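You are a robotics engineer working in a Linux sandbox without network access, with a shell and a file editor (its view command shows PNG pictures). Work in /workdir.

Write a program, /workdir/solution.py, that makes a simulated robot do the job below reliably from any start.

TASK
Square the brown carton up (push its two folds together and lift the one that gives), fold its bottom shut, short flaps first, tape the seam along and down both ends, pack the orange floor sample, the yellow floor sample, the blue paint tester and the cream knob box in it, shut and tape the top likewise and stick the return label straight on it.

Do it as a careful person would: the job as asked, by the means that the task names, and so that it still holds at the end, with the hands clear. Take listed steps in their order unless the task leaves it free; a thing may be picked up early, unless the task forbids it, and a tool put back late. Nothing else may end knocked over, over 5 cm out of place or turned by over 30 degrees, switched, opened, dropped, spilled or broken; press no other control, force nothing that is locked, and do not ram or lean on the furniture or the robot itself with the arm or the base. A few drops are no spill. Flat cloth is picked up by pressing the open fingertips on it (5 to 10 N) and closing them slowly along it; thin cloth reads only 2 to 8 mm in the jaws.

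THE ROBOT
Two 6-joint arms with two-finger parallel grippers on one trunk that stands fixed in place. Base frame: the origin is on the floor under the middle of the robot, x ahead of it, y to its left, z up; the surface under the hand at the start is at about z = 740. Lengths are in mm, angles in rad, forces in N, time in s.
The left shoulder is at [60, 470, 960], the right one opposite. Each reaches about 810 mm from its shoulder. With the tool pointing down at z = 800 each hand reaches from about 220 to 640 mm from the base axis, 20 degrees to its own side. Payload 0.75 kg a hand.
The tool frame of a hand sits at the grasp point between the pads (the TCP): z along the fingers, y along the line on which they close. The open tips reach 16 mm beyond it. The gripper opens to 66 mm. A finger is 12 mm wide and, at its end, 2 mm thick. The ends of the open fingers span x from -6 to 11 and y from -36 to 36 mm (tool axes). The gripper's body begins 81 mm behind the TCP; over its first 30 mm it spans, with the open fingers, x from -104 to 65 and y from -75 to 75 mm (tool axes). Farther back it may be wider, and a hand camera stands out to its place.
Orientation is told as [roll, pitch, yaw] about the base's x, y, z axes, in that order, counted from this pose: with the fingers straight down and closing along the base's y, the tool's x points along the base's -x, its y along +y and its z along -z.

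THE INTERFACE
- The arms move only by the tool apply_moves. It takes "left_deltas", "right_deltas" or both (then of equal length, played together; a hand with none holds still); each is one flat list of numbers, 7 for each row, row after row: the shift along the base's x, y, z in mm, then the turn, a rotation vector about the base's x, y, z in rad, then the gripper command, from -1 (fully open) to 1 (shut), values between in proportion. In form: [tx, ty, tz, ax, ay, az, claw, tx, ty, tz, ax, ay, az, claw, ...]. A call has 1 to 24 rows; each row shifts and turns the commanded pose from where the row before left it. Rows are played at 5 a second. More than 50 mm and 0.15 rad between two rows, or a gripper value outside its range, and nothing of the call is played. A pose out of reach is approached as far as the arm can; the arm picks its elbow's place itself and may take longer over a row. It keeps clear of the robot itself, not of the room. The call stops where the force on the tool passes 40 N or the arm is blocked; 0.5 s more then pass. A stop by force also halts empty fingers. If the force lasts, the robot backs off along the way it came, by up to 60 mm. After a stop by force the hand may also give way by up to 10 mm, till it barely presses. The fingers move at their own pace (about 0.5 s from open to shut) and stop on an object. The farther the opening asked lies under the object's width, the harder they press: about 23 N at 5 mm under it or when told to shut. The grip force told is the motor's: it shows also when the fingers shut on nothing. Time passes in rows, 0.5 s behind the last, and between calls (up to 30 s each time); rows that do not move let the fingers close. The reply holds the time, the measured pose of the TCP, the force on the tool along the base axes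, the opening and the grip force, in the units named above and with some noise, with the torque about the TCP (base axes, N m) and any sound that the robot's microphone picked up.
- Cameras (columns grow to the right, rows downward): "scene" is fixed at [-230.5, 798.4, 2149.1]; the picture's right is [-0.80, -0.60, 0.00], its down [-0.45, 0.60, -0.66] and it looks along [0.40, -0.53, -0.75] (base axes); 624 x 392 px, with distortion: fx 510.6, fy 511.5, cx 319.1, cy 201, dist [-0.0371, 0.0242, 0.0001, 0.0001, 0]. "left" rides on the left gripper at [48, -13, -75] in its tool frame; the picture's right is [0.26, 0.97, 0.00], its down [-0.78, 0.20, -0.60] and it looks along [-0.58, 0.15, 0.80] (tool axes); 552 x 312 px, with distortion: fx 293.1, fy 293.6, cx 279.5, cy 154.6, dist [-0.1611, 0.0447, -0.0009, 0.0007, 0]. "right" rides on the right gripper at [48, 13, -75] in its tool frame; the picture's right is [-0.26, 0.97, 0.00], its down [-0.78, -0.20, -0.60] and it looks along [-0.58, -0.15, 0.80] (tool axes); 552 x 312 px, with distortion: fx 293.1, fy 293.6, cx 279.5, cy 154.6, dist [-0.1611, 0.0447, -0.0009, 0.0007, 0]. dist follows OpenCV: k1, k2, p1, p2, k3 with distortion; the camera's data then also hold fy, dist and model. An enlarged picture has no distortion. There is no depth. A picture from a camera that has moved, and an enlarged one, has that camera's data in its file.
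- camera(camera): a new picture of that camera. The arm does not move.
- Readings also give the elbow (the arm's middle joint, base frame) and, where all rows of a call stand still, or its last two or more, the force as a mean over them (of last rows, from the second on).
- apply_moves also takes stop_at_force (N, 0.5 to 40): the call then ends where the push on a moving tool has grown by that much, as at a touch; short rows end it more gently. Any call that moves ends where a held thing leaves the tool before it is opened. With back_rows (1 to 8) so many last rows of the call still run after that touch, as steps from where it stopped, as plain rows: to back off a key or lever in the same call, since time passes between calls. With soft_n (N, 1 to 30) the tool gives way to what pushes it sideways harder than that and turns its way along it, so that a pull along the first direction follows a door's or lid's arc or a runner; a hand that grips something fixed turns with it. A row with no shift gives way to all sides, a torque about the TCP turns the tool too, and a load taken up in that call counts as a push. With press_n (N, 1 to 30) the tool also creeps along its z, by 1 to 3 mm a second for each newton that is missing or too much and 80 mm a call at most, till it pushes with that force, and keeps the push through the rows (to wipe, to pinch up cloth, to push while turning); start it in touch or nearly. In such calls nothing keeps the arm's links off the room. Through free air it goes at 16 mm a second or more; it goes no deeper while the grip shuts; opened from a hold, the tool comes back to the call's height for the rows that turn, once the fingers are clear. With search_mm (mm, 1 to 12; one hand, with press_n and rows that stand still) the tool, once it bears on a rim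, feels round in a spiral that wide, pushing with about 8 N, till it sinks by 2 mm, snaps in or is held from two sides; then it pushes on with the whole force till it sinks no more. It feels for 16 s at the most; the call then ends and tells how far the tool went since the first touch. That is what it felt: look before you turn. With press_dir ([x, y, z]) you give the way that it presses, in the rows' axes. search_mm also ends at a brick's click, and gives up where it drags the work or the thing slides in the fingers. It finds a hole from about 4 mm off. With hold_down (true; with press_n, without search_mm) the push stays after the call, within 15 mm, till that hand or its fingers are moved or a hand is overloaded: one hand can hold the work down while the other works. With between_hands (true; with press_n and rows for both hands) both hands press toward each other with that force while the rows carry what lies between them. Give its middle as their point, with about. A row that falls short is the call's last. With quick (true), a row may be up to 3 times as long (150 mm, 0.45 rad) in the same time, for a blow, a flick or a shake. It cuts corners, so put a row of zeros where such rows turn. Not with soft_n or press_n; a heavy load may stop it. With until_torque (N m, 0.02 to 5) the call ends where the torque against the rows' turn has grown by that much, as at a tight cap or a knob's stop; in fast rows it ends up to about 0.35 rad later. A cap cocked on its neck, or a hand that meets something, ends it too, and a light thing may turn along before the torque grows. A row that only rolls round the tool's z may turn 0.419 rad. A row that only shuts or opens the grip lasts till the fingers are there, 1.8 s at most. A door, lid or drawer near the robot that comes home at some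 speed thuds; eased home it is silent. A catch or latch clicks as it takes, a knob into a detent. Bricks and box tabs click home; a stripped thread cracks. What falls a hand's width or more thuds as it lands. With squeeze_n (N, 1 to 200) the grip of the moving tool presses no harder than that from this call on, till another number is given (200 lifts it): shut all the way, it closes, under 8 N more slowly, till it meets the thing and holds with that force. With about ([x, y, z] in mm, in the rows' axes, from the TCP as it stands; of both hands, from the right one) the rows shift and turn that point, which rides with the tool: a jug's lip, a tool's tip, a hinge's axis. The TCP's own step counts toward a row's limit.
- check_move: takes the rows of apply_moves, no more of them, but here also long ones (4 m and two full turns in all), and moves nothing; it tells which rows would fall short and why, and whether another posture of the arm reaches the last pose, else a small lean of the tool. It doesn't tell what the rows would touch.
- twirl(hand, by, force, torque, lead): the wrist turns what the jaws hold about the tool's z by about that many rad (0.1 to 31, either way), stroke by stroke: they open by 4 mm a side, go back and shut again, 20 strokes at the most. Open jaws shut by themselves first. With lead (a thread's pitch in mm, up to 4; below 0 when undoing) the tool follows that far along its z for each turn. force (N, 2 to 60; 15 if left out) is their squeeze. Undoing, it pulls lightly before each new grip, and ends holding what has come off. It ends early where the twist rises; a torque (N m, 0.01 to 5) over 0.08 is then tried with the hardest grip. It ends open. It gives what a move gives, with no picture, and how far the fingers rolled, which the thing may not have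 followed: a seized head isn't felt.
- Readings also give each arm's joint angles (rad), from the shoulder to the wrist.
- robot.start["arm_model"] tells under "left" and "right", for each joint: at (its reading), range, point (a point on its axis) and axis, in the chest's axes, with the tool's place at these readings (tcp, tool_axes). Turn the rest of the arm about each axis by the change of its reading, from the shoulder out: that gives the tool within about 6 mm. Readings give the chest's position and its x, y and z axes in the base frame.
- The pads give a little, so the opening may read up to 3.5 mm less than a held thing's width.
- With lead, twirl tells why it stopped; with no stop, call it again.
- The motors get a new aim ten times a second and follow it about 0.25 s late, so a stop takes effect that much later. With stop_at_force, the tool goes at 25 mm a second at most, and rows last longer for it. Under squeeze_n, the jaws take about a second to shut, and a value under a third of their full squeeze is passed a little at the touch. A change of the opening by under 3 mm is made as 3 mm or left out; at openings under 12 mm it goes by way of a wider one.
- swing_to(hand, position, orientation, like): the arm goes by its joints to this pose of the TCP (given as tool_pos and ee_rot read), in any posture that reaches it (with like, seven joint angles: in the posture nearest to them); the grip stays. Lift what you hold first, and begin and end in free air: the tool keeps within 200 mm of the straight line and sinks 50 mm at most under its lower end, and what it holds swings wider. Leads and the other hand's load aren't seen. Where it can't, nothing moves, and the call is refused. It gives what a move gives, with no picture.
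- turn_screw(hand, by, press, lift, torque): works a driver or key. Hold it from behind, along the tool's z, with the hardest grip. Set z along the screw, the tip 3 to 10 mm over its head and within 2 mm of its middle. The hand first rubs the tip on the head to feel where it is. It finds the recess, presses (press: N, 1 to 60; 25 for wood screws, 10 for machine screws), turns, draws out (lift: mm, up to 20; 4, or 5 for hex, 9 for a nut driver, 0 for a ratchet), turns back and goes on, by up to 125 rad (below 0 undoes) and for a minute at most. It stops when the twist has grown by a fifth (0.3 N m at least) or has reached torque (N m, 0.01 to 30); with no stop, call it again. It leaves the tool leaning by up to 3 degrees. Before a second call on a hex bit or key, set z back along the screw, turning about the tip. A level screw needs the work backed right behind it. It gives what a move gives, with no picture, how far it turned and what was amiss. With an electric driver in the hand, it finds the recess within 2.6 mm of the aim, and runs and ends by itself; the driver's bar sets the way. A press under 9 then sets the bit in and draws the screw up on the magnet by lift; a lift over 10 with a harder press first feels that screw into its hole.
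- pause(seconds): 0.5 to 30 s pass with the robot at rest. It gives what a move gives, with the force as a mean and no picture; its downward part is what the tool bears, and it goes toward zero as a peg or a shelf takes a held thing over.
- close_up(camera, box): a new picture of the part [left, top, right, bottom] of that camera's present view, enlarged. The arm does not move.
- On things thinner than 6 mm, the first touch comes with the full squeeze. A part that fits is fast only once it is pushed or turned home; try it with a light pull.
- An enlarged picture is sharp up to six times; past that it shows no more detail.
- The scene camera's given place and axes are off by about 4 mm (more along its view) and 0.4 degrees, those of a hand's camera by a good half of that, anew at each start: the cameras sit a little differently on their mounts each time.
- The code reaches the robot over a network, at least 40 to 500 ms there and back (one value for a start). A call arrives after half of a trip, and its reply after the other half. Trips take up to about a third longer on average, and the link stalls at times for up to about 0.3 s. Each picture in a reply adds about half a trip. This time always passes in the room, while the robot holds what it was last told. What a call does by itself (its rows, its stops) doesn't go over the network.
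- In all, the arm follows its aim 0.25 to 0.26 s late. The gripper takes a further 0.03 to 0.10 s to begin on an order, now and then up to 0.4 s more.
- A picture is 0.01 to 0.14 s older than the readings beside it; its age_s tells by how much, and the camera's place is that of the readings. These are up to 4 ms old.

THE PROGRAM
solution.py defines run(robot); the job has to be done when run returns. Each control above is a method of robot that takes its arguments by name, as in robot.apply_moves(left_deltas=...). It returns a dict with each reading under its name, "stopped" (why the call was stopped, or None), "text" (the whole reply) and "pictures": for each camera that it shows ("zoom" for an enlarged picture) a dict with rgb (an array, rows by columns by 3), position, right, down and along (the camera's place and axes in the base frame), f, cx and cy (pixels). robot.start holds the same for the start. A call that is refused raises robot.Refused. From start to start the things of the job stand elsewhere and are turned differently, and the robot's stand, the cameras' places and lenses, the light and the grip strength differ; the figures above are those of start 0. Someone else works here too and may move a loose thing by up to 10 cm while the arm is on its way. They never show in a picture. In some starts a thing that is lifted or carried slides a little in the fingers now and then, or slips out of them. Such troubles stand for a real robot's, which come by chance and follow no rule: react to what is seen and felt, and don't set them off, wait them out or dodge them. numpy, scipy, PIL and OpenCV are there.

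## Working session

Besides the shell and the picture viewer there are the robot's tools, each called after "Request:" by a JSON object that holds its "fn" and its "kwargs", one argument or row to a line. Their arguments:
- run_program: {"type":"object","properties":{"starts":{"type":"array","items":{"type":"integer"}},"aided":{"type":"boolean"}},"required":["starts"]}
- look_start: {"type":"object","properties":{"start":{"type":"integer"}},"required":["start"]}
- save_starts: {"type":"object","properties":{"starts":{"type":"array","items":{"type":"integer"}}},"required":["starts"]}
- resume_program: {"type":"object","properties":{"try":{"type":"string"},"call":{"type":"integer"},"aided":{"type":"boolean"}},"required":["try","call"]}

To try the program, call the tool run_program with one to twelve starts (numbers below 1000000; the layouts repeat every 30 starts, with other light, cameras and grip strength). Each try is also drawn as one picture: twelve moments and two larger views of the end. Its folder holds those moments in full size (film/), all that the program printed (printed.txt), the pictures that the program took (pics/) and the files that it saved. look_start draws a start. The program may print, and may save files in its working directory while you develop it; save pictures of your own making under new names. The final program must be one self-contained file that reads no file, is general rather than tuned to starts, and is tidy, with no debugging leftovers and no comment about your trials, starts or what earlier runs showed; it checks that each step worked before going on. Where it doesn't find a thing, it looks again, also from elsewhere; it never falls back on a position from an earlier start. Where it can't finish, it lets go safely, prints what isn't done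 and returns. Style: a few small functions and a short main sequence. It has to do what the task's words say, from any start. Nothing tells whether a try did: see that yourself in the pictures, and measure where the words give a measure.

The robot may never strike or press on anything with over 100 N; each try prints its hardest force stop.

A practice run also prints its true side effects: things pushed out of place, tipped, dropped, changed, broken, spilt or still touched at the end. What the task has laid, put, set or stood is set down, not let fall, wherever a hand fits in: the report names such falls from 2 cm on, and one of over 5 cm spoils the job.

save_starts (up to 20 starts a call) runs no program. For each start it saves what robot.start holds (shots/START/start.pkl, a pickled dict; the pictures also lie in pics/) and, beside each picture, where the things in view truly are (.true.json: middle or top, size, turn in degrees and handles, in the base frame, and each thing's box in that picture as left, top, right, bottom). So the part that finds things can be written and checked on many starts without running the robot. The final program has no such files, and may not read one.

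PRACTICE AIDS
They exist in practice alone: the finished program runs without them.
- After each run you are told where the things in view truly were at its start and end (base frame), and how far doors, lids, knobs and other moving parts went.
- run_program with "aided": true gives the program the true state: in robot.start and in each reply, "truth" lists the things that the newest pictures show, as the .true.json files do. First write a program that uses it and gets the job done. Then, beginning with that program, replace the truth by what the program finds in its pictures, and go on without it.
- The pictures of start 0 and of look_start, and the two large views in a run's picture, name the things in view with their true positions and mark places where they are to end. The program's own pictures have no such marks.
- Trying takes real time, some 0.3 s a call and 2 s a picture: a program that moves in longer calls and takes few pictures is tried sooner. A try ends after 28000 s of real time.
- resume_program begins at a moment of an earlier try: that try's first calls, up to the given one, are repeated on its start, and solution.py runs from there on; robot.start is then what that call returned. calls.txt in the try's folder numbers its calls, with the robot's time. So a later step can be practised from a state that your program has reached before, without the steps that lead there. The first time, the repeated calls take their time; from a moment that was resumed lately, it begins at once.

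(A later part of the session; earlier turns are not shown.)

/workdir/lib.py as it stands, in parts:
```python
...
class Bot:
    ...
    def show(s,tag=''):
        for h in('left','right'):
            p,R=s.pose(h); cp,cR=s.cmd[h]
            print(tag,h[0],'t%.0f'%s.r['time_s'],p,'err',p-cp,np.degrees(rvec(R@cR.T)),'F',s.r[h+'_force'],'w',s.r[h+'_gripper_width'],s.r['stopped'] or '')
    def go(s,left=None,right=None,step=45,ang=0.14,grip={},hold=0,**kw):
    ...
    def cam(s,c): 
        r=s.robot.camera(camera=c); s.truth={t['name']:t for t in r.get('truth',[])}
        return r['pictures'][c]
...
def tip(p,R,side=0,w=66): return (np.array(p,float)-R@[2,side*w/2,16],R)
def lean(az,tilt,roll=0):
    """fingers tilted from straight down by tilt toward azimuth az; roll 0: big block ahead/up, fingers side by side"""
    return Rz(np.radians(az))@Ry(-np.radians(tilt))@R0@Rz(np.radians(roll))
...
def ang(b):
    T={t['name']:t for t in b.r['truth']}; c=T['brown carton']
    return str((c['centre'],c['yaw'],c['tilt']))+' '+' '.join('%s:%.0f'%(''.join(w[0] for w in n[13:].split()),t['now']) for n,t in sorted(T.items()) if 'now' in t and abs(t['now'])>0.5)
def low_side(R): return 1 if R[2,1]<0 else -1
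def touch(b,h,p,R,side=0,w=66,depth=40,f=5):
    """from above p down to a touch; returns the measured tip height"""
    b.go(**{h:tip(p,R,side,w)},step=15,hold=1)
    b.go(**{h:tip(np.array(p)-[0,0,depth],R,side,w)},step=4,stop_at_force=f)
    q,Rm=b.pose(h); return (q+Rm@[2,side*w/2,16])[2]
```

Request:
{"fn": "run_program", "kwargs": {
  "starts": [20],
  "aided": true
}}

```text
start 20: the program ran to its end; ended at 34 s after 16 calls; force stops 0; side effects: sample carton left is still touched; picture: runs/014_start20/film.png
truly, at the start (base frame, mm): brown carton middle [428.0, 70.0, 742.0], turned -90.0 degrees; orange floor sample middle [304.0, 298.0, 750.0], turned 29.0 degrees; brown carton inside top [383.0, 70.0, 823.0], turned -90.0 degrees; yellow floor sample middle [416.0, 275.0, 750.0], turned -92.0 degrees; blue paint tester middle [637.0, 248.0, 760.0], turned 18.0 degrees; cream knob box middle [484.0, 366.0, 759.0], turned -83.0 degrees; return label middle [648.0, -200.0, 815.0], turned -90.0 degrees; brown carton back bottom flap middle [337.0, -90.0, 751.0], turned to 0.0 degrees (shut 90.0, open 0.0); brown carton front bottom flap middle [337.0, 70.0, 742.0], turned to 0.0 degrees (shut 90.0, open 0.0); brown carton back wall middle [428.0, -90.0, 751.0], turned to 178.0 degrees (shut 90.0, open 0.0); brown carton left bottom flap middle [341.0, 100.0, 748.0], turned to 0.0 degrees (shut 90.0, open 0.0); brown carton left wall middle [428.0, 100.0, 748.0], turned to 2.0 degrees (shut 90.0, open 0.0); brown carton left top flap middle [515.0, 100.0, 748.0], turned to 0.0 degrees (shut 90.0, open 0.0); brown carton back top flap middle [519.0, -90.0, 751.0], turned to 0.0 degrees (shut 90.0, open 0.0); brown carton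 front top flap middle [519.0, 70.0, 742.0], turned to 0.0 degrees (shut 90.0, open 0.0); red tape gun middle [452.0, -318.0, 769.0], turned 5.0 degrees
truly, at the end (base frame, mm): brown carton middle [433.0, 69.0, 742.0], turned -88.0 degrees; orange floor sample middle [304.0, 298.0, 750.0], turned 29.0 degrees; brown carton inside top [389.0, 67.0, 823.0], turned -88.0 degrees; yellow floor sample middle [416.0, 275.0, 750.0], turned -92.0 degrees; blue paint tester middle [637.0, 248.0, 760.0], turned 18.0 degrees; cream knob box middle [484.0, 366.0, 759.0], turned -83.0 degrees; return label middle [648.0, -200.0, 815.0], turned -90.0 degrees; brown carton back bottom flap middle [347.0, -94.0, 752.0], turned to -1.2 degrees (shut 90.0, open 0.0); brown carton left wall middle [432.0, 99.0, 748.0], turned to 2.0 degrees (shut 90.0, open 0.0); brown carton left bottom flap middle [345.0, 96.0, 748.0], turned to 0.0 degrees (shut 90.0, open 0.0); brown carton front bottom flap middle [342.0, 66.0, 742.0], turned to 0.0 degrees (shut 90.0, open 0.0); brown carton left top flap middle [520.0, 101.0, 748.0], turned to 0.0 degrees (shut 90.0, open 0.0); brown carton back wall middle [438.0, -91.0, 751.0], turned to 178.0 degrees (shut 90.0, open 0.0); brown carton front top flap middle [525.0, 71.0, 742.0], turned to 0.0 degrees (shut 90.0, open 0.0); brown carton back top flap middle [530.0, -88.0, 751.0], turned to 0.0 degrees (shut 90.0, open 0.0); red tape gun middle [452.0, -318.0, 769.0], turned 5.0 degrees
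truly, parts that move: brown carton back bottom flap turns from 90 (shut) to 0 (open) degrees: 0 at the start, -1.3 to 0 on the way, -1.2 at the end; brown carton front bottom flap turns from 90 (shut) to 0 (open) degrees: 0 at the start, 0 to 0 on the way, 0 at the end; brown carton back wall turns from 90 (shut) to 0 (open) degrees: 178 at the start, 178 to 178 on the way, 178 at the end; brown carton left bottom flap turns from 90 (shut) to 0 (open) degrees: 0 at the start, 0 to 0 on the way, 0 at the end; brown carton left wall turns from 90 (shut) to 0 (open) degrees: 2 at the start, 2 to 2 on the way, 2 at the end; brown carton left top flap turns from 90 (shut) to 0 (open) degrees: 0 at the start, 0 to 0 on the way, 0 at the end; brown carton back top flap turns from 90 (shut) to 0 (open) degrees: 0 at the start, 0 to 0 on the way, 0 at the end; brown carton front top flap turns from 90 (shut) to 0 (open) degrees: 0 at the start, 0 to 0 on the way, 0 at the end
z0 739.7485156590806
pin l [400.2 165.4 765. ] err [ 0.2 -0.4  5.7] [-0.3  0.  -0. ] F [2.5, -0.4, 2.4] w 66.0 
pin r [ 303.2 -114.1  769.5] err [-0.2 -0.1  0. ] [ 0.   0.3 -0.2] F [-0.4, -2.0, 0.3] w 65.9 
(0,) r [ 321.8 -112.2  773.8] err [-2.9 -1.1  1.7] [-0.   0.3 -0.2] F [-1.7, -4.0, 1.5] w 66.0 
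([432.0, 69.0, 742.0], -89.0, 0) bw:178 lw:2
(5, 10) r [ 322.1 -115.6  782.7] err [ -4.3  -4.5 -10.9] [-1.3  1.  -0. ] F [-0.6, -1.0, -5.0] w 66.0 
([433.0, 69.0, 743.0], -88.0, 1) bbf:-1 bw:178 lw:2
(15, 20) r [ 326.4 -114.5  796.5] err [ -4.   -3.4 -10.1] [-1.2  0.8 -0.1] F [-0.1, 0.5, -4.4] w 66.0 
([433.0, 69.0, 742.0], -88.0, 0) bbf:-1 bw:178 lw:2
(30, 40, 45) r [ 345.8 -114.   824. ] err [ -2.8  -2.9 -11. ] [-1.1  0.9 -0.1] F [0.3, 0.6, -4.6] w 66.0 
([433.0, 69.0, 742.0], -88.0, 0) bbf:-1 bw:178 lw:2
([433.0, 69.0, 742.0], -88.0, 0) bbf:-1 bw:178 lw:2
([433.0, 69.0, 742.0], -88.0, 0) bbf:-1 bw:178 lw:2
```

```bash
cd /workdir; cat > solution.py <<'E'
import sys,os,pickle
sys.path.insert(0,'/workdir')
from lib import *
def run(robot):
    b=Bot(robot)
    RR=lean(20,35,-90); sd=low_side(RR); RL=lean(-70,35)
    b.transit(right=tip([286,-120,800],RR,sd),left=tip([420,10,800],RL)); z0=touch(b,'right',[286,-120,765],RR,sd); print('z0',z0)
    b.cam('scene')
    z1=touch(b,'left',[420,10,775],RL); b.go(left=tip([420,10,z1-14],RL),step=6,hold=2); b.show('pin')
    def E(ph,inn=12): ph=np.radians(ph); return [378-(80-inn)*np.cos(ph)+4*np.sin(ph),-118,z0+1+(80-inn*.3)*np.sin(ph)+min(ph*60,8)]
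    for phs in ((0,),(5,10),(15,20),(30,40,45)):
        b.play({'right':[tip(E(t),RR,sd) for t in phs]},step=6,hold=2); b.show(str(phs),['right']); print(ang(b))
    b.cam('right'); b.cam('scene')
    b.go(right=tip(np.array(E(45))+[-55,0,-35],RR,sd),step=10,hold=3); print(ang(b)); b.r=robot.pause(seconds=10); print(ang(b)); b.cam('right')
E
```

```text
(no output)
```

Request:
{"fn": "run_program", "kwargs": {
  "starts": [20],
  "aided": true
}}

```text
start 20: the program ran to its end; ended at 35 s after 16 calls; force stops 0; side effects: sample carton left is still touched; picture: runs/015_start20/film.png
truly, at the start (base frame, mm): brown carton middle [428.0, 70.0, 742.0], turned -90.0 degrees; orange floor sample middle [304.0, 298.0, 750.0], turned 29.0 degrees; brown carton inside top [383.0, 70.0, 823.0], turned -90.0 degrees; yellow floor sample middle [416.0, 275.0, 750.0], turned -92.0 degrees; blue paint tester middle [637.0, 248.0, 760.0], turned 18.0 degrees; cream knob box middle [484.0, 366.0, 759.0], turned -83.0 degrees; return label middle [648.0, -200.0, 815.0], turned -90.0 degrees; brown carton back bottom flap middle [337.0, -90.0, 751.0], turned to 0.0 degrees (shut 90.0, open 0.0); brown carton front bottom flap middle [337.0, 70.0, 742.0], turned to 0.0 degrees (shut 90.0, open 0.0); brown carton back wall middle [428.0, -90.0, 751.0], turned to 178.0 degrees (shut 90.0, open 0.0); brown carton left bottom flap middle [341.0, 100.0, 748.0], turned to 0.0 degrees (shut 90.0, open 0.0); brown carton left wall middle [428.0, 100.0, 748.0], turned to 2.0 degrees (shut 90.0, open 0.0); brown carton left top flap middle [515.0, 100.0, 748.0], turned to 0.0 degrees (shut 90.0, open 0.0); brown carton back top flap middle [519.0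, -90.0, 751.0], turned to 0.0 degrees (shut 90.0, open 0.0); brown carton front top flap middle [519.0, 70.0, 742.0], turned to 0.0 degrees (shut 90.0, open 0.0); red tape gun middle [452.0, -318.0, 769.0], turned 5.0 degrees
truly, at the end (base frame, mm): brown carton middle [437.0, 68.0, 742.0], turned -87.0 degrees; orange floor sample middle [304.0, 298.0, 750.0], turned 29.0 degrees; brown carton inside top [393.0, 66.0, 823.0], turned -87.0 degrees; yellow floor sample middle [416.0, 275.0, 750.0], turned -92.0 degrees; blue paint tester middle [637.0, 248.0, 760.0], turned 18.0 degrees; cream knob box middle [484.0, 366.0, 759.0], turned -83.0 degrees; return label middle [648.0, -200.0, 815.0], turned -90.0 degrees; brown carton back bottom flap middle [355.0, -96.0, 757.0], turned to -8.3 degrees (shut 90.0, open 0.0); brown carton left wall middle [436.0, 98.0, 748.0], turned to 2.0 degrees (shut 90.0, open 0.0); brown carton right bottom flap middle [360.0, -126.0, 745.0], turned to 0.6 degrees (shut 90.0, open 0.0); brown carton front bottom flap middle [346.0, 63.0, 742.0], turned to -0.0 degrees (shut 90.0, open 0.0); brown carton left bottom flap middle [349.0, 94.0, 748.0], turned to 0.0 degrees (shut 90.0, open 0.0); brown carton front top flap middle [529.0, 73.0, 743.0], turned to 1.3 degrees (shut 90.0, open 0.0); brown carton back wall middle [446.0, -92.0, 751.0], turned to 178.0 degrees (shut 90.0, open 0.0); brown carton left top flap middle [523.0, 102.0, 749.0], turned to -1.0 degrees (shut 90.0, open 0.0); brown carton back top flap middle [537.0, -87.0, 752.0], turned to -0.9 degrees (shut 90.0, open 0.0)
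truly, parts that move: brown carton back bottom flap turns from 90 (shut) to 0 (open) degrees: 0 at the start, -26.8 to 0.1 on the way, -8.3 at the end; brown carton front bottom flap turns from 90 (shut) to 0 (open) degrees: 0 at the start, 0 to 0 on the way, -0 at the end; brown carton back wall turns from 90 (shut) to 0 (open) degrees: 178 at the start, 178 to 178 on the way, 178 at the end; brown carton left bottom flap turns from 90 (shut) to 0 (open) degrees: 0 at the start, 0 to 0 on the way, 0 at the end; brown carton left wall turns from 90 (shut) to 0 (open) degrees: 2 at the start, 2 to 2 on the way, 2 at the end; brown carton left top flap turns from 90 (shut) to 0 (open) degrees: 0 at the start, -1 to 0 on the way, -1 at the end; brown carton back top flap turns from 90 (shut) to 0 (open) degrees: 0 at the start, -0.9 to 0 on the way, -0.9 at the end; brown carton front top flap turns from 90 (shut) to 0 (open) degrees: 0 at the start, 0 to 1.4 on the way, 1.3 at the end
z0 739.5858387398191
pin l [418.6  16.7 770.8] err [ 1.2 -0.4 13.6] [-0.5  0.1 -0.1] F [-6.0, 6.6, 12.8] w 65.8 
pin r [ 300.9 -114.9  771.2] err [0.1 0.  0.1] [ 0.1  0.  -0.1] F [-0.1, 0.5, 0.4] w 66.0 
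(0,) r [ 319.4 -111.2  772.7] err [-6.7 -1.2  0.1] [-0.4  0.3  0.2] F [-4.5, -5.3, 1.9] w 66.0 
([433.0, 66.0, 742.0], -89.0, 0) bw:178 lw:2
(5, 10) r [ 321.1 -112.4  781.7] err [ -6.7  -2.4 -12.2] [-1.   0.9  0.4] F [-0.9, 2.1, -6.5] w 66.0 
([434.0, 66.0, 742.0], -89.0, 0) bbf:-4 bw:178 lw:2
(15, 20) r [ 322.7 -113.   792.2] err [ -8.9  -3.  -14.6] [-1.2  1.3  0.3] F [-2.0, -1.3, -7.3] w 66.0 
([434.0, 66.0, 742.0], -89.0, 1) bbf:-11 bw:178 ftf:1 lw:2
(30, 40, 45) r [ 339.1 -114.   816.4] err [ -9.7  -4.  -18.2] [-1.5  1.6  0.3] F [-2.6, -0.5, -8.9] w 66.0 
([437.0, 68.0, 743.0], -87.0, 1) bbf:-27 btf:-1 bw:178 ftf:1 ltf:-1 lw:2
([437.0, 68.0, 742.0], -87.0, 0) bbf:-8 btf:-1 bw:178 ftf:1 ltf:-1 lw:2 rbf:1
([437.0, 68.0, 742.0], -87.0, 0) bbf:-8 btf:-1 bw:178 ftf:1 ltf:-1 lw:2 rbf:1
```

```bash
cd /workdir
cat runs/015_start20/calls.txt | tail -3
cat > solution.py <<'E'
import sys,os,pickle
sys.path.insert(0,'/workdir')
from lib import *
def run(robot):
    b=Bot(robot)
    RR=lean(20,40,-90); sd=low_side(RR); RL=lean(-55,35)
    b.go(left=tip([425,0,790],RL)); b.go(left=tip([470,-20,790],RL))
    z1=touch(b,'left',[470,-20,775],RL); b.go(left=tip([470,-20,z1-14],RL),step=6,hold=2); b.show('pin',['left'])
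    b.go(right=tip([295,-118,750],RR,sd),step=10); b.cam('scene')
    def E(ph,r=66): ph=np.radians(ph); return [397-r*np.cos(ph),-118,748+r*np.sin(ph)+min(ph*60,8)]
    for top in (50,75,100,125):
        b.play({'right':[tip(E(t),RR,sd) for t in range(0,top+1,5)]},step=8,hold=2); b.show(str(top),['right']); print(ang(b))
        b.play({'right':[tip(E(t),RR,sd) for t in range(top,-1,-5)]},step=8,hold=2); print('   rest',ang(b))
    b.r=robot.pause(seconds=20); print(ang(b)); b.cam('right')
E
```

```text
14 24.1 s apply_moves
15 34.6 s pause
16 34.7 s camera
```

Request:
{"fn": "resume_program", "kwargs": {
  "try": "runs/015_start20",
  "call": 16,
  "aided": true
}}

```text
start 20: the program ran to its end; ended at 106 s after 21 calls; force stops 0; side effects: sample carton back top is still touched; picture: runs/016_start20/film.png
truly, at the start (base frame, mm): brown carton middle [428.0, 70.0, 742.0], turned -90.0 degrees; orange floor sample middle [304.0, 298.0, 750.0], turned 29.0 degrees; brown carton inside top [383.0, 70.0, 823.0], turned -90.0 degrees; yellow floor sample middle [416.0, 275.0, 750.0], turned -92.0 degrees; blue paint tester middle [637.0, 248.0, 760.0], turned 18.0 degrees; cream knob box middle [484.0, 366.0, 759.0], turned -83.0 degrees; return label middle [648.0, -200.0, 815.0], turned -90.0 degrees; brown carton back bottom flap middle [337.0, -90.0, 751.0], turned to 0.0 degrees (shut 90.0, open 0.0); brown carton front bottom flap middle [337.0, 70.0, 742.0], turned to 0.0 degrees (shut 90.0, open 0.0); brown carton back wall middle [428.0, -90.0, 751.0], turned to 178.0 degrees (shut 90.0, open 0.0); brown carton left bottom flap middle [341.0, 100.0, 748.0], turned to 0.0 degrees (shut 90.0, open 0.0); brown carton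 left wall middle [428.0, 100.0, 748.0], turned to 2.0 degrees (shut 90.0, open 0.0); brown carton left top flap middle [515.0, 100.0, 748.0], turned to 0.0 degrees (shut 90.0, open 0.0); brown carton back top flap middle [519.0, -90.0, 751.0], turned to 0.0 degrees (shut 90.0, open 0.0); brown carton front top flap middle [519.0, 70.0, 742.0], turned to 0.0 degrees (shut 90.0, open 0.0); red tape gun middle [452.0, -318.0, 769.0], turned 5.0 degrees
truly, at the end (base frame, mm): brown carton middle [431.0, 66.0, 742.0], turned -78.0 degrees; orange floor sample middle [304.0, 298.0, 750.0], turned 29.0 degrees; brown carton inside top [387.0, 56.0, 824.0], turned -78.0 degrees; yellow floor sample middle [416.0, 275.0, 750.0], turned -92.0 degrees; blue paint tester middle [637.0, 248.0, 760.0], turned 18.0 degrees; cream knob box middle [484.0, 366.0, 759.0], turned -83.0 degrees; return label middle [648.0, -200.0, 815.0], turned -90.0 degrees; brown carton back bottom flap middle [377.0, -109.0, 764.0], turned to -17.8 degrees (shut 90.0, open 0.0); brown carton right bottom flap middle [385.0, -138.0, 745.0], turned to 0.6 degrees (shut 90.0, open 0.0); brown carton back wall middle [464.0, -91.0, 751.0], turned to 178.0 degrees (shut 90.0, open 0.0); brown carton back top flap middle [554.0, -71.0, 751.0], turned to 0.2 degrees (shut 90.0, open 0.0); brown carton front top flap middle [520.0, 85.0, 743.0], turned to 1.2 degrees (shut 90.0, open 0.0); brown carton left wall middle [424.0, 95.0, 748.0], turned to 2.0 degrees (shut 90.0, open 0.0); brown carton left top flap middle [510.0, 114.0, 749.0], turned to -1.2 degrees (shut 90.0, open 0.0); brown carton front bottom flap middle [341.0, 46.0, 742.0], turned to -0.0 degrees (shut 90.0, open 0.0); brown carton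 left bottom flap middle [339.0, 77.0, 748.0], turned to 0.0 degrees (shut 90.0, open 0.0)
truly, parts that move: brown carton back bottom flap turns from 90 (shut) to 0 (open) degrees: 0 at the start, -42 to 0.1 on the way, -17.8 at the end; brown carton front bottom flap turns from 90 (shut) to 0 (open) degrees: 0 at the start, 0 to 0 on the way, -0 at the end; brown carton back wall turns from 90 (shut) to 0 (open) degrees: 178 at the start, 178 to 178 on the way, 178 at the end; brown carton left bottom flap turns from 90 (shut) to 0 (open) degrees: 0 at the start, 0 to 0 on the way, 0 at the end; brown carton left wall turns from 90 (shut) to 0 (open) degrees: 2 at the start, 2 to 2 on the way, 2 at the end; brown carton left top flap turns from 90 (shut) to 0 (open) degrees: 0 at the start, -2.7 to 0 on the way, -1.2 at the end; brown carton back top flap turns from 90 (shut) to 0 (open) degrees: 0 at the start, -2.7 to 0.2 on the way, 0.2 at the end; brown carton front top flap turns from 90 (shut) to 0 (open) degrees: 0 at the start, 0 to 3.2 on the way, 1.2 at the end
pin l [461.1 -16.6 772.3] err [-4.6 -2.8 13.7] [-0.  -0.  -0.1] F [-6.6, 6.6, 9.7] w 65.8 
50 r [ 358.3 -115.7  821.9] err [ -9.7  -4.7 -18.1] [-1.9  1.6  0.2] F [-2.1, -1.0, -8.7] w 66.0 
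([432.0, 65.0, 745.0], -83.0, 3) bbf:-31 btf:-3 bw:178 ftf:3 ltf:-3 lw:2 rbf:1
   rest ([435.0, 67.0, 742.0], -83.0, 0) bbf:-13 bw:178 ftf:1 ltf:-1 lw:2 rbf:1
75 r [ 382.  -113.3  836.3] err [-11.3  -2.3 -16.9] [-1.7  1.4  0.4] F [-6.2, -2.7, -4.1] w 66.0 
([434.0, 70.0, 744.0], -77.0, 2) bbf:-42 btf:-2 bw:178 ftf:2 ltf:-2 lw:2 rbf:1
   rest ([431.0, 67.0, 742.0], -78.0, 0) bbf:-18 bw:178 ftf:1 ltf:-1 lw:2 rbf:1
100 r [ 419.1 -112.1  852.8] err [-2.8 -1.1 -1.7] [-0.3  0.1  0.1] F [-2.5, -3.6, 2.0] w 66.0 
([431.0, 67.0, 742.0], -78.0, 0) bbf:-18 bw:178 ftf:1 ltf:-1 lw:2 rbf:1
   rest ([431.0, 67.0, 742.0], -78.0, 0) bbf:-18 bw:178 ftf:1 ltf:-1 lw:2 rbf:1
125 r [ 444.9 -111.2  841.6] err [-3.4 -0.2 -1.9] [-0.2  0.2  0. ] F [-3.0, -4.5, 2.8] w 66.0 
([431.0, 66.0, 742.0], -78.0, 0) bbf:-18 bw:178 ftf:1 ltf:-1 lw:2 rbf:1
   rest ([431.0, 66.0, 742.0], -78.0, 0) bbf:-18 bw:178 ftf:1 ltf:-1 lw:2 rbf:1
([431.0, 66.0, 742.0], -78.0, 0) bbf:-18 bw:178 ftf:1 ltf:-1 lw:2 rbf:1
```

```bash
cd /workdir; ls; cat lib.py; cat solution.py
```

```text
__pycache__
lib.py
pics
runs
shots
solution.py
start0
tmp
import numpy as np, cv2
from scipy.spatial.transform import Rotation as Rot
R0=np.diag([-1.,1,-1])
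np.set_printoptions(precision=1,suppress=True,linewidth=200)
def unit(v):
    v=np.array(v,float); return v/np.linalg.norm(v)
def rot(v): return Rot.from_rotvec(np.array(v,float)).as_matrix()
def rvec(R): return Rot.from_matrix(R).as_rotvec()
def rpy(r,p,y): return Rot.from_euler('xyz',[r,p,y],degrees=True).as_matrix()@R0
def frame(z,y=None,x=None):
    z=unit(z)
    if y is not None:
        y=np.array(y,float); y=unit(y-z*(y@z)); x=np.cross(y,z)
    else:
        x=np.array(x,float); x=unit(x-z*(x@z)); y=np.cross(z,x)
    return np.column_stack([x,y,z])
class Bot:
    def __init__(s,robot):
        s.robot=robot; s.r=robot.start; s.cmd={}; s.grip={}
        for h in('left','right'):
            s.cmd[h]=s.pose(h); s.grip[h]=-1.0 if s.r[h+'_gripper_width']>60 else 1.0
    def pose(s,h):
        return np.array(s.r[h+'_tool_pos'],float), Rot.from_euler('xyz',s.r[h+'_ee_rot']).as_matrix()@R0
    def show(s,tag=''):
        for h in('left','right'):
            p,R=s.pose(h); cp,cR=s.cmd[h]
            print(tag,h[0],'t%.0f'%s.r['time_s'],p,'err',p-cp,np.degrees(rvec(R@cR.T)),'F',s.r[h+'_force'],'w',s.r[h+'_gripper_width'],s.r['stopped'] or '')
    def go(s,left=None,right=None,step=45,ang=0.14,grip={},hold=0,**kw):
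        T={h:t for h,t in(('left',left),('right',right)) if t is not None}
        n=1
        for h,(p,R) in T.items():
            cp,cR=s.cmd[h]
            n=max(n,int(np.ceil(np.linalg.norm(np.array(p)-cp)/step)),int(np.ceil(np.linalg.norm(rvec(R@cR.T))/ang)))
        s.grip.update(grip)
        rows={h:[list((np.array(p)-s.cmd[h][0])/n)+list(rvec(R@s.cmd[h][1].T)/n)+[s.grip[h]]]*n+[[0]*6+[s.grip[h]]]*hold for h,(p,R) in T.items()}
        for i in range(0,n+hold,24):
            s.r=s.robot.apply_moves(**{h+'_deltas':[float(x) for r in rows[h][i:i+24] for x in r] for h in T},**kw)
            if s.r['stopped']: break
        for h,(p,R) in T.items(): s.cmd[h]=(np.array(p,float),R) if not s.r['stopped'] else s.pose(h)
        return s.r
    def swing(s,h,p,R,like=None):
        kw={} if like is None else {'like':like}
        s.r=s.robot.swing_to(hand=h,position=[float(x) for x in p],orientation=[float(x) for x in Rot.from_matrix(R@R0).as_euler('xyz')],**kw)
        s.cmd[h]=(np.array(p,float),R)
    def cam(s,c): 
        r=s.robot.camera(camera=c); s.truth={t['name']:t for t in r.get('truth',[])}
        return r['pictures'][c]
    def zoom(s,c,box): return s.robot.close_up(camera=c,box=[int(x) for x in box])['pictures']['zoom']
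def project(pic,P):
    P=np.atleast_2d(np.array(P,float))-pic['position']
    z=P@pic['along']; x=P@pic['right']/z; y=P@pic['down']/z
    if 'dist' in pic:
        k1,k2,p1,p2,k3=pic['dist']; r2=x*x+y*y; k=1+k1*r2+k2*r2*r2+k3*r2**3
        x,y=x*k+2*p1*x*y+p2*(r2+2*x*x),y*k+p1*(r2+2*y*y)+2*p2*x*y
    return np.column_stack([pic['f']*x+pic['cx'],pic.get('fy',pic['f'])*y+pic['cy']])

CAM={'left':(np.array([48,-13,-75.]),np.array([[0.26,0.97,0],[-0.78,0.20,-0.60],[-0.58,0.15,0.80]]).T),
     'right':(np.array([48,13,-75.]),np.array([[-0.26,0.97,0],[-0.78,-0.20,-0.60],[-0.58,-0.15,0.80]]).T)}
def aim(h,target,dist,R,up=0.2):
    """TCP pose with orientation R that puts target in the upper middle of the picture at dist."""
    c,A=CAM[h]; d=R@unit(A[:,2]-up*A[:,1])
    return np.array(target,float)-d*dist-R@c,R
def zoom_at(b,c,P,w):
    pic=b.cam(c); u,v=project(pic,P)[0]; H,W=pic['rgb'].shape[:2]; hh=w*H/W
    u=np.clip(u,w,W-w); v=np.clip(v,hh,H-hh)
    return b.zoom(c,[u-w,v-hh,u+w,v+hh])

SH={'left':np.array([60,470,960.]),'right':np.array([60,-470,960.])}
UP,OFF,FORE,HAND=305.85,0.1959,300.,199.8
LO=np.array([-2.96,-1.73,0.12,-2.96,-1.75,-2.96]); HI=np.array([2.96,1.135,3.02,2.96,2.11,2.96])
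def Rz(a): return rot([0,0,a])
def Ry(a): return rot([0,a,0])
def Rx(a): return rot([a,0,0])
def q6(h,q7):
    q=np.array(q7,float)[[0,1,3,4,5,6]]
    return q*([-1,1,1,-1,1,-1] if h=='left' else 1)
def q7(h,q):
    q=np.array(q)*([-1,1,1,-1,1,-1] if h=='left' else 1)
    return [float(x) for x in np.insert(q,2,0)]
def fk(h,q,all=False):
    A=Rz(q[0]); e=SH[h]+A@Ry(q[1]+OFF)@[0,0,UP]; B=A@Ry(q[1]+q[2]); w=e+B@[0,0,FORE]
    R=B@Rz(q[3])@Ry(q[4])@Rz(q[5]); p=w+R[:,2]*HAND
    return (p,R,e,w) if all else (p,R)
def ik(h,p,R):
    """both wrist branches [q(pitch>0), q(pitch<0)], and reach of the wrist"""
    w=np.array(p,float)-R[:,2]*HAND-SH[h]; d=np.linalg.norm(w); dd=min(d,UP+FORE-1e-6)
    q0=np.arctan2(w[1],w[0]); r=np.hypot(w[0],w[1])
    el=np.pi-np.arccos((UP**2+FORE**2-dd*dd)/(2*UP*FORE))
    q1=np.arctan2(r,w[2])-np.arccos((UP**2+dd*dd-FORE**2)/(2*UP*dd))-OFF; q2=el+OFF
    M=(Rz(q0)@Ry(q1+q2)).T@R
    q4=np.arccos(np.clip(M[2,2],-1,1)); q3=np.arctan2(M[1,2],M[0,2]); q5=np.arctan2(M[2,1],-M[2,0])
    wrap=lambda a:(a+np.pi)%(2*np.pi)-np.pi
    return [np.array([q0,q1,q2,q3,q4,q5]),np.array([q0,q1,q2,wrap(q3+np.pi),-q4,wrap(q5+np.pi)])],d
def reach(h,p,R):
    qs,d=ik(h,p,R); q=qs[0]
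    return 'd=%.0f q=%s%s'%(d,np.round(np.degrees(q)),'' if d<600 and (q>LO).all() and (q<HI).all() else ' !!')

def best_q(h,p,R,near=None):
    qs,d=ik(h,p,R)
    if near is None: return qs[0]
    return min(qs,key=lambda q:np.abs(q-near).sum())
def tip(p,R,side=0,w=66): return (np.array(p,float)-R@[2,side*w/2,16],R)
def lean(az,tilt,roll=0):
    """fingers tilted from straight down by tilt toward azimuth az; roll 0: big block ahead/up, fingers side by side"""
    return Rz(np.radians(az))@Ry(-np.radians(tilt))@R0@Rz(np.radians(roll))
def _play(s,paths,grip={},hold=0,step=45,ang=0.14,**kw):
    """paths: hand -> list of (p,R) waypoints, equally long"""
    s.grip.update(grip); rows={h:[] for h in paths}; cur={h:s.cmd[h] for h in paths}
    for k in range(len(next(iter(paths.values())))):
        n=1
        for h in paths:
            p,R=paths[h][k][:2]
            d=ik(h,p,R)[1]
            if d>602: print('REACH',h,p,d)
            n=max(n,int(np.ceil(np.linalg.norm(p-cur[h][0])/step)),int(np.ceil(np.linalg.norm(rvec(R@cur[h][1].T))/ang)))
        for h in paths:
            p,R=paths[h][k][:2]
            if len(paths[h][k])>2: s.grip[h]=paths[h][k][2]
            rows[h]+=[list((p-cur[h][0])/n)+list(rvec(R@cur[h][1].T)/n)+[s.grip[h]]]*n; cur[h]=(np.array(p,float),R)
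    for h in paths: rows[h]+=[[0]*6+[s.grip[h]]]*hold
    for i in range(0,len(rows[h]),24):
        s.r=s.robot.apply_moves(**{h+'_deltas':[float(x) for r in rows[h][i:i+24] for x in r] for h in paths},**kw)
        short=[l for l in s.r['text'].split('\n') if 'out of reach' in l or 'short' in l]
        if short: print('SHORT',short)
        if s.r['stopped'] or short:
            if 'as much as was asked' not in str(s.r['stopped']): print('STOP',s.r['stopped'])
            for h in paths: s.cmd[h]=s.pose(h)
            return s.r
    s.cmd.update(cur); return s.r
def _go(s,left=None,right=None,**kw):
    return _play(s,{h:[(np.array(t[0],float),t[1])] for h,t in(('left',left),('right',right)) if t is not None},**kw)
def _transit(s,left=None,right=None,**kw):
    """straight TCP line, orientation by way of the joints"""
    paths={}; N=8
    for h,t in(('left',left),('right',right)):
        if t is None: continue
        q0=best_q(h,*s.cmd[h],near=q6(h,s.r[h+'_joint angles'])); q1=best_q(h,*t[:2])
        paths[h]=[]
        for a in np.linspace(0,1,N+1)[1:]:
            p,R=fk(h,q0+(q1-q0)*a); pl=s.cmd[h][0]+(np.array(t[0])-s.cmd[h][0])*a
            paths[h].append((np.array([p[0],p[1],max(p[2],pl[2])]),R))
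    return _play(s,paths,**kw)
Bot.play=_play; Bot.go=_go; Bot.transit=_transit
def state(b,cams=('scene',),tag=''):
    T={}
    for c in cams: b.cam(c); T.update(b.truth)
    c=T.get('brown carton',{})
    print(tag,'t%.0f'%b.r['time_s'],'carton',c.get('centre'),c.get('yaw'),c.get('tilt'),' '.join('%s:%d'%(''.join(w[0] for w in n[13:].split()),t['now']) for n,t in sorted(T.items()) if 'now' in t))
    return T
def _show(s,tag='',hands=('left','right')):
    for h in hands:
        p,R=s.pose(h); cp,cR=s.cmd[h]
        print(tag,h[0],p,'err',p-cp,np.degrees(rvec(R@cR.T)),'F',s.r[h+'_force'],'w',s.r[h+'_gripper_width'],'STOP' if s.r['stopped'] else '')
Bot.show=_show
def ray(pic,uv):
    uv=np.atleast_2d(np.array(uv,float)); K=np.array([[pic['f'],0,pic['cx']],[0,pic.get('fy',pic['f']),pic['cy']],[0,0,1.]])
    n=cv2.undistortPointsIter(uv.reshape(-1,1,2),K,np.array(pic.get('dist',np.zeros(5)),float),None,None,(3,30,1e-6)).reshape(-1,2)
    return n[:,:1]*pic['right']+n[:,1:]*pic['down']+pic['along']
def onz(pic,uv,z):
    d=ray(pic,uv); return pic['position']+d*((z-pic['position'][2])/d[:,2:])
def ortho(pic,z,x=(100,900),y=(-750,600),s=1.0):
    X,Y=np.meshgrid(np.arange(x[1],x[0],-1/s),np.arange(y[1],y[0],-1/s),indexing='ij')
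    P=np.stack([X,Y,np.full_like(X,z,dtype=float)],-1); uv=project(pic,P.reshape(-1,3)).reshape(*X.shape,2).astype(np.float32)
    return cv2.remap(pic['rgb'],uv[...,0],uv[...,1],cv2.INTER_LINEAR)
def ang(b):
    T={t['name']:t for t in b.r['truth']}; c=T['brown carton']
    return str((c['centre'],c['yaw'],c['tilt']))+' '+' '.join('%s:%.0f'%(''.join(w[0] for w in n[13:].split()),t['now']) for n,t in sorted(T.items()) if 'now' in t and abs(t['now'])>0.5)
def low_side(R): return 1 if R[2,1]<0 else -1
def touch(b,h,p,R,side=0,w=66,depth=40,f=5):
    """from above p down to a touch; returns the measured tip height"""
    b.go(**{h:tip(p,R,side,w)},step=15,hold=1)
    b.go(**{h:tip(np.array(p)-[0,0,depth],R,side,w)},step=4,stop_at_force=f)
    q,Rm=b.pose(h); return (q+Rm@[2,side*w/2,16])[2]
import sys,os,pickle
sys.path.insert(0,'/workdir')
from lib import *
def run(robot):
    b=Bot(robot)
    RR=lean(20,40,-90); sd=low_side(RR); RL=lean(-55,35)
    b.go(left=tip([425,0,790],RL)); b.go(left=tip([470,-20,790],RL))
    z1=touch(b,'left',[470,-20,775],RL); b.go(left=tip([470,-20,z1-14],RL),step=6,hold=2); b.show('pin',['left'])
    b.go(right=tip([295,-118,750],RR,sd),step=10); b.cam('scene')
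    def E(ph,r=66): ph=np.radians(ph); return [397-r*np.cos(ph),-118,748+r*np.sin(ph)+min(ph*60,8)]
    for top in (50,75,100,125):
        b.play({'right':[tip(E(t),RR,sd) for t in range(0,top+1,5)]},step=8,hold=2); b.show(str(top),['right']); print(ang(b))
        b.play({'right':[tip(E(t),RR,sd) for t in range(top,-1,-5)]},step=8,hold=2); print('   rest',ang(b))
    b.r=robot.pause(seconds=20); print(ang(b)); b.cam('right')
```

View /workdir/start0/pics/000_scene.png

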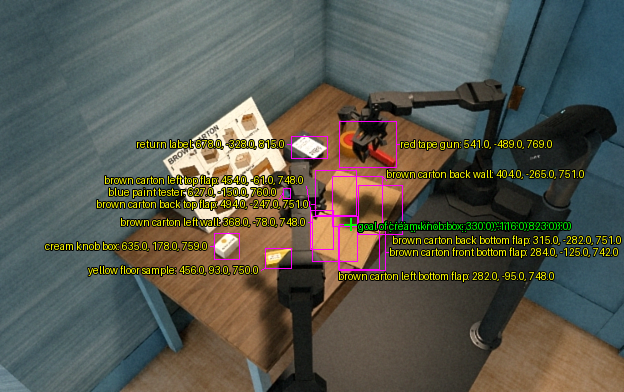

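```bash
cd /workdir; ls shots/20/pics runs/016_start20 runs/016_start20/film tmp; python3 -c "
import json
t=json.load(open('shots/20/pics/000_scene.true.json'))
for x in (t if isinstance(t,list) else t.get('things',t)): print(x)
"
```

```text
runs/016_start20:
calls.txt
film
film.png
pics
printed.txt
solution.py

runs/016_start20/film:
00_0s.png
01_6s.png
02_17s.png
03_24s.png
04_35s.png
05_42s.png
06_50s.png
07_64s.png
08_71s.png
09_77s.png
10_106s.png
11_106s.png

shots/20/pics:
000_left.json
000_left.png
000_left.true.json
000_right.json
000_right.png
000_right.true.json
000_scene.json
000_scene.png
000_scene.true.json

tmp:
a.png
b.png
g.py
m0.png
m12.png
m18.png
m24.png
m6.png
mont.py
sheet.py
{'name': 'brown carton', 'centre': [428.0, 70.0, 742.0], 'size': [220.0, 101.0, 4.0], 'yaw': -90.0, 'tilt': 0, 'foot_top_z': [740.0, 743.0], 'box': [319, 233, 358, 247]}
{'name': 'orange floor sample', 'centre': [304.0, 298.0, 750.0], 'size': [100.0, 50.0, 20.0], 'yaw': 29.0, 'tilt': 0, 'foot_top_z': [740.0, 760.0], 'box': [343, 273, 391, 296]}
{'name': 'brown carton inside', 'top': [383.0, 70.0, 823.0], 'size': [208.0, 148.0], 'yaw': -90.0}
{'name': 'yellow floor sample', 'centre': [416.0, 275.0, 750.0], 'size': [120.0, 48.0, 20.0], 'yaw': -92.0, 'tilt': 0, 'foot_top_z': [740.0, 760.0], 'box': [303, 241, 346, 285]}
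{'name': 'blue paint tester', 'centre': [637.0, 248.0, 760.0], 'size': [54.0, 54.0, 41.0], 'yaw': 18.0, 'tilt': 0, 'foot_top_z': [740.0, 781.0], 'box': [240, 212, 262, 238]}
{'name': 'cream knob box', 'centre': [484.0, 366.0, 759.0], 'size': [70.0, 45.0, 38.0], 'yaw': -83.0, 'tilt': 0, 'foot_top_z': [740.0, 778.0], 'box': [263, 256, 295, 293]}
{'name': 'return label', 'centre': [648.0, -200.0, 815.0], 'size': [76.0, 114.0, 0.0], 'yaw': -90.0, 'tilt': 0, 'foot_top_z': [814.0, 816.0], 'box': [306, 127, 314, 135]}
{'name': 'brown carton back bottom flap', 'centre': [337.0, -90.0, 751.0], 'handles': [[304.0, -126.0, 751.0]], 'moves': 'turns', 'axis': [0.0, -1.0, 0.0], 'pivot': [377.0, -90.0, 751.0], 'now': 0.0, 'shut_open': [90.0, 0.0], 'box': [383, 171, 436, 218]}
{'name': 'brown carton front bottom flap', 'centre': [337.0, 70.0, 742.0], 'handles': [[304.0, 106.0, 742.0]], 'moves': 'turns', 'axis': [0.0, 1.0, 0.0], 'pivot': [377.0, 70.0, 742.0], 'now': 0.0, 'shut_open': [90.0, 0.0], 'box': [358, 209, 418, 256]}
{'name': 'brown carton back wall', 'centre': [428.0, -90.0, 751.0], 'moves': 'turns', 'axis': [-1.0, 0.0, 0.0], 'pivot': [428.0, -200.0, 749.0], 'now': 178.0, 'shut_open': [90.0, 0.0], 'box': [347, 162, 410, 209]}
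{'name': 'brown carton left bottom flap', 'centre': [341.0, 100.0, 748.0], 'handles': [[308.0, 74.0, 749.0]], 'moves': 'turns', 'axis': [0.0, -1.0, 0.03], 'pivot': [381.0, 100.0, 748.0], 'now': 0.0, 'shut_open': [90.0, 0.0], 'box': [357, 209, 409, 255]}
{'name': 'brown carton left wall', 'centre': [428.0, 100.0, 748.0], 'moves': 'turns', 'axis': [-1.0, 0.0, 0.0], 'pivot': [428.0, 20.0, 749.0], 'now': 2.0, 'shut_open': [90.0, 0.0], 'box': [321, 199, 381, 245]}
{'name': 'brown carton left top flap', 'centre': [515.0, 100.0, 748.0], 'handles': [[548.0, 100.0, 748.0]], 'moves': 'turns', 'axis': [0.0, 1.0, -0.03], 'pivot': [475.0, 100.0, 748.0], 'now': 0.0, 'shut_open': [90.0, 0.0], 'box': [294, 192, 348, 233]}
{'name': 'brown carton back top flap', 'centre': [519.0, -90.0, 751.0], 'handles': [[552.0, -90.0, 751.0]], 'moves': 'turns', 'axis': [0.0, 1.0, 0.0], 'pivot': [479.0, -90.0, 751.0], 'now': 0.0, 'shut_open': [90.0, 0.0], 'box': [321, 157, 377, 198]}
{'name': 'brown carton front top flap', 'centre': [519.0, 70.0, 742.0], 'handles': [[552.0, 70.0, 742.0]], 'moves': 'turns', 'axis': [0.0, -1.0, 0.0], 'pivot': [479.0, 70.0, 742.0], 'now': 0.0, 'shut_open': [90.0, 0.0], 'box': [292, 192, 347, 234]}
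{'name': 'red tape gun', 'centre': [452.0, -318.0, 769.0], 'size': [307.0, 125.0, 58.0], 'yaw': 5.0, 'tilt': 0, 'foot_top_z': [740.0, 798.0], 'handles': [[360.0, -343.0, 769.0]], 'box': [358, 120, 450, 157]}
```

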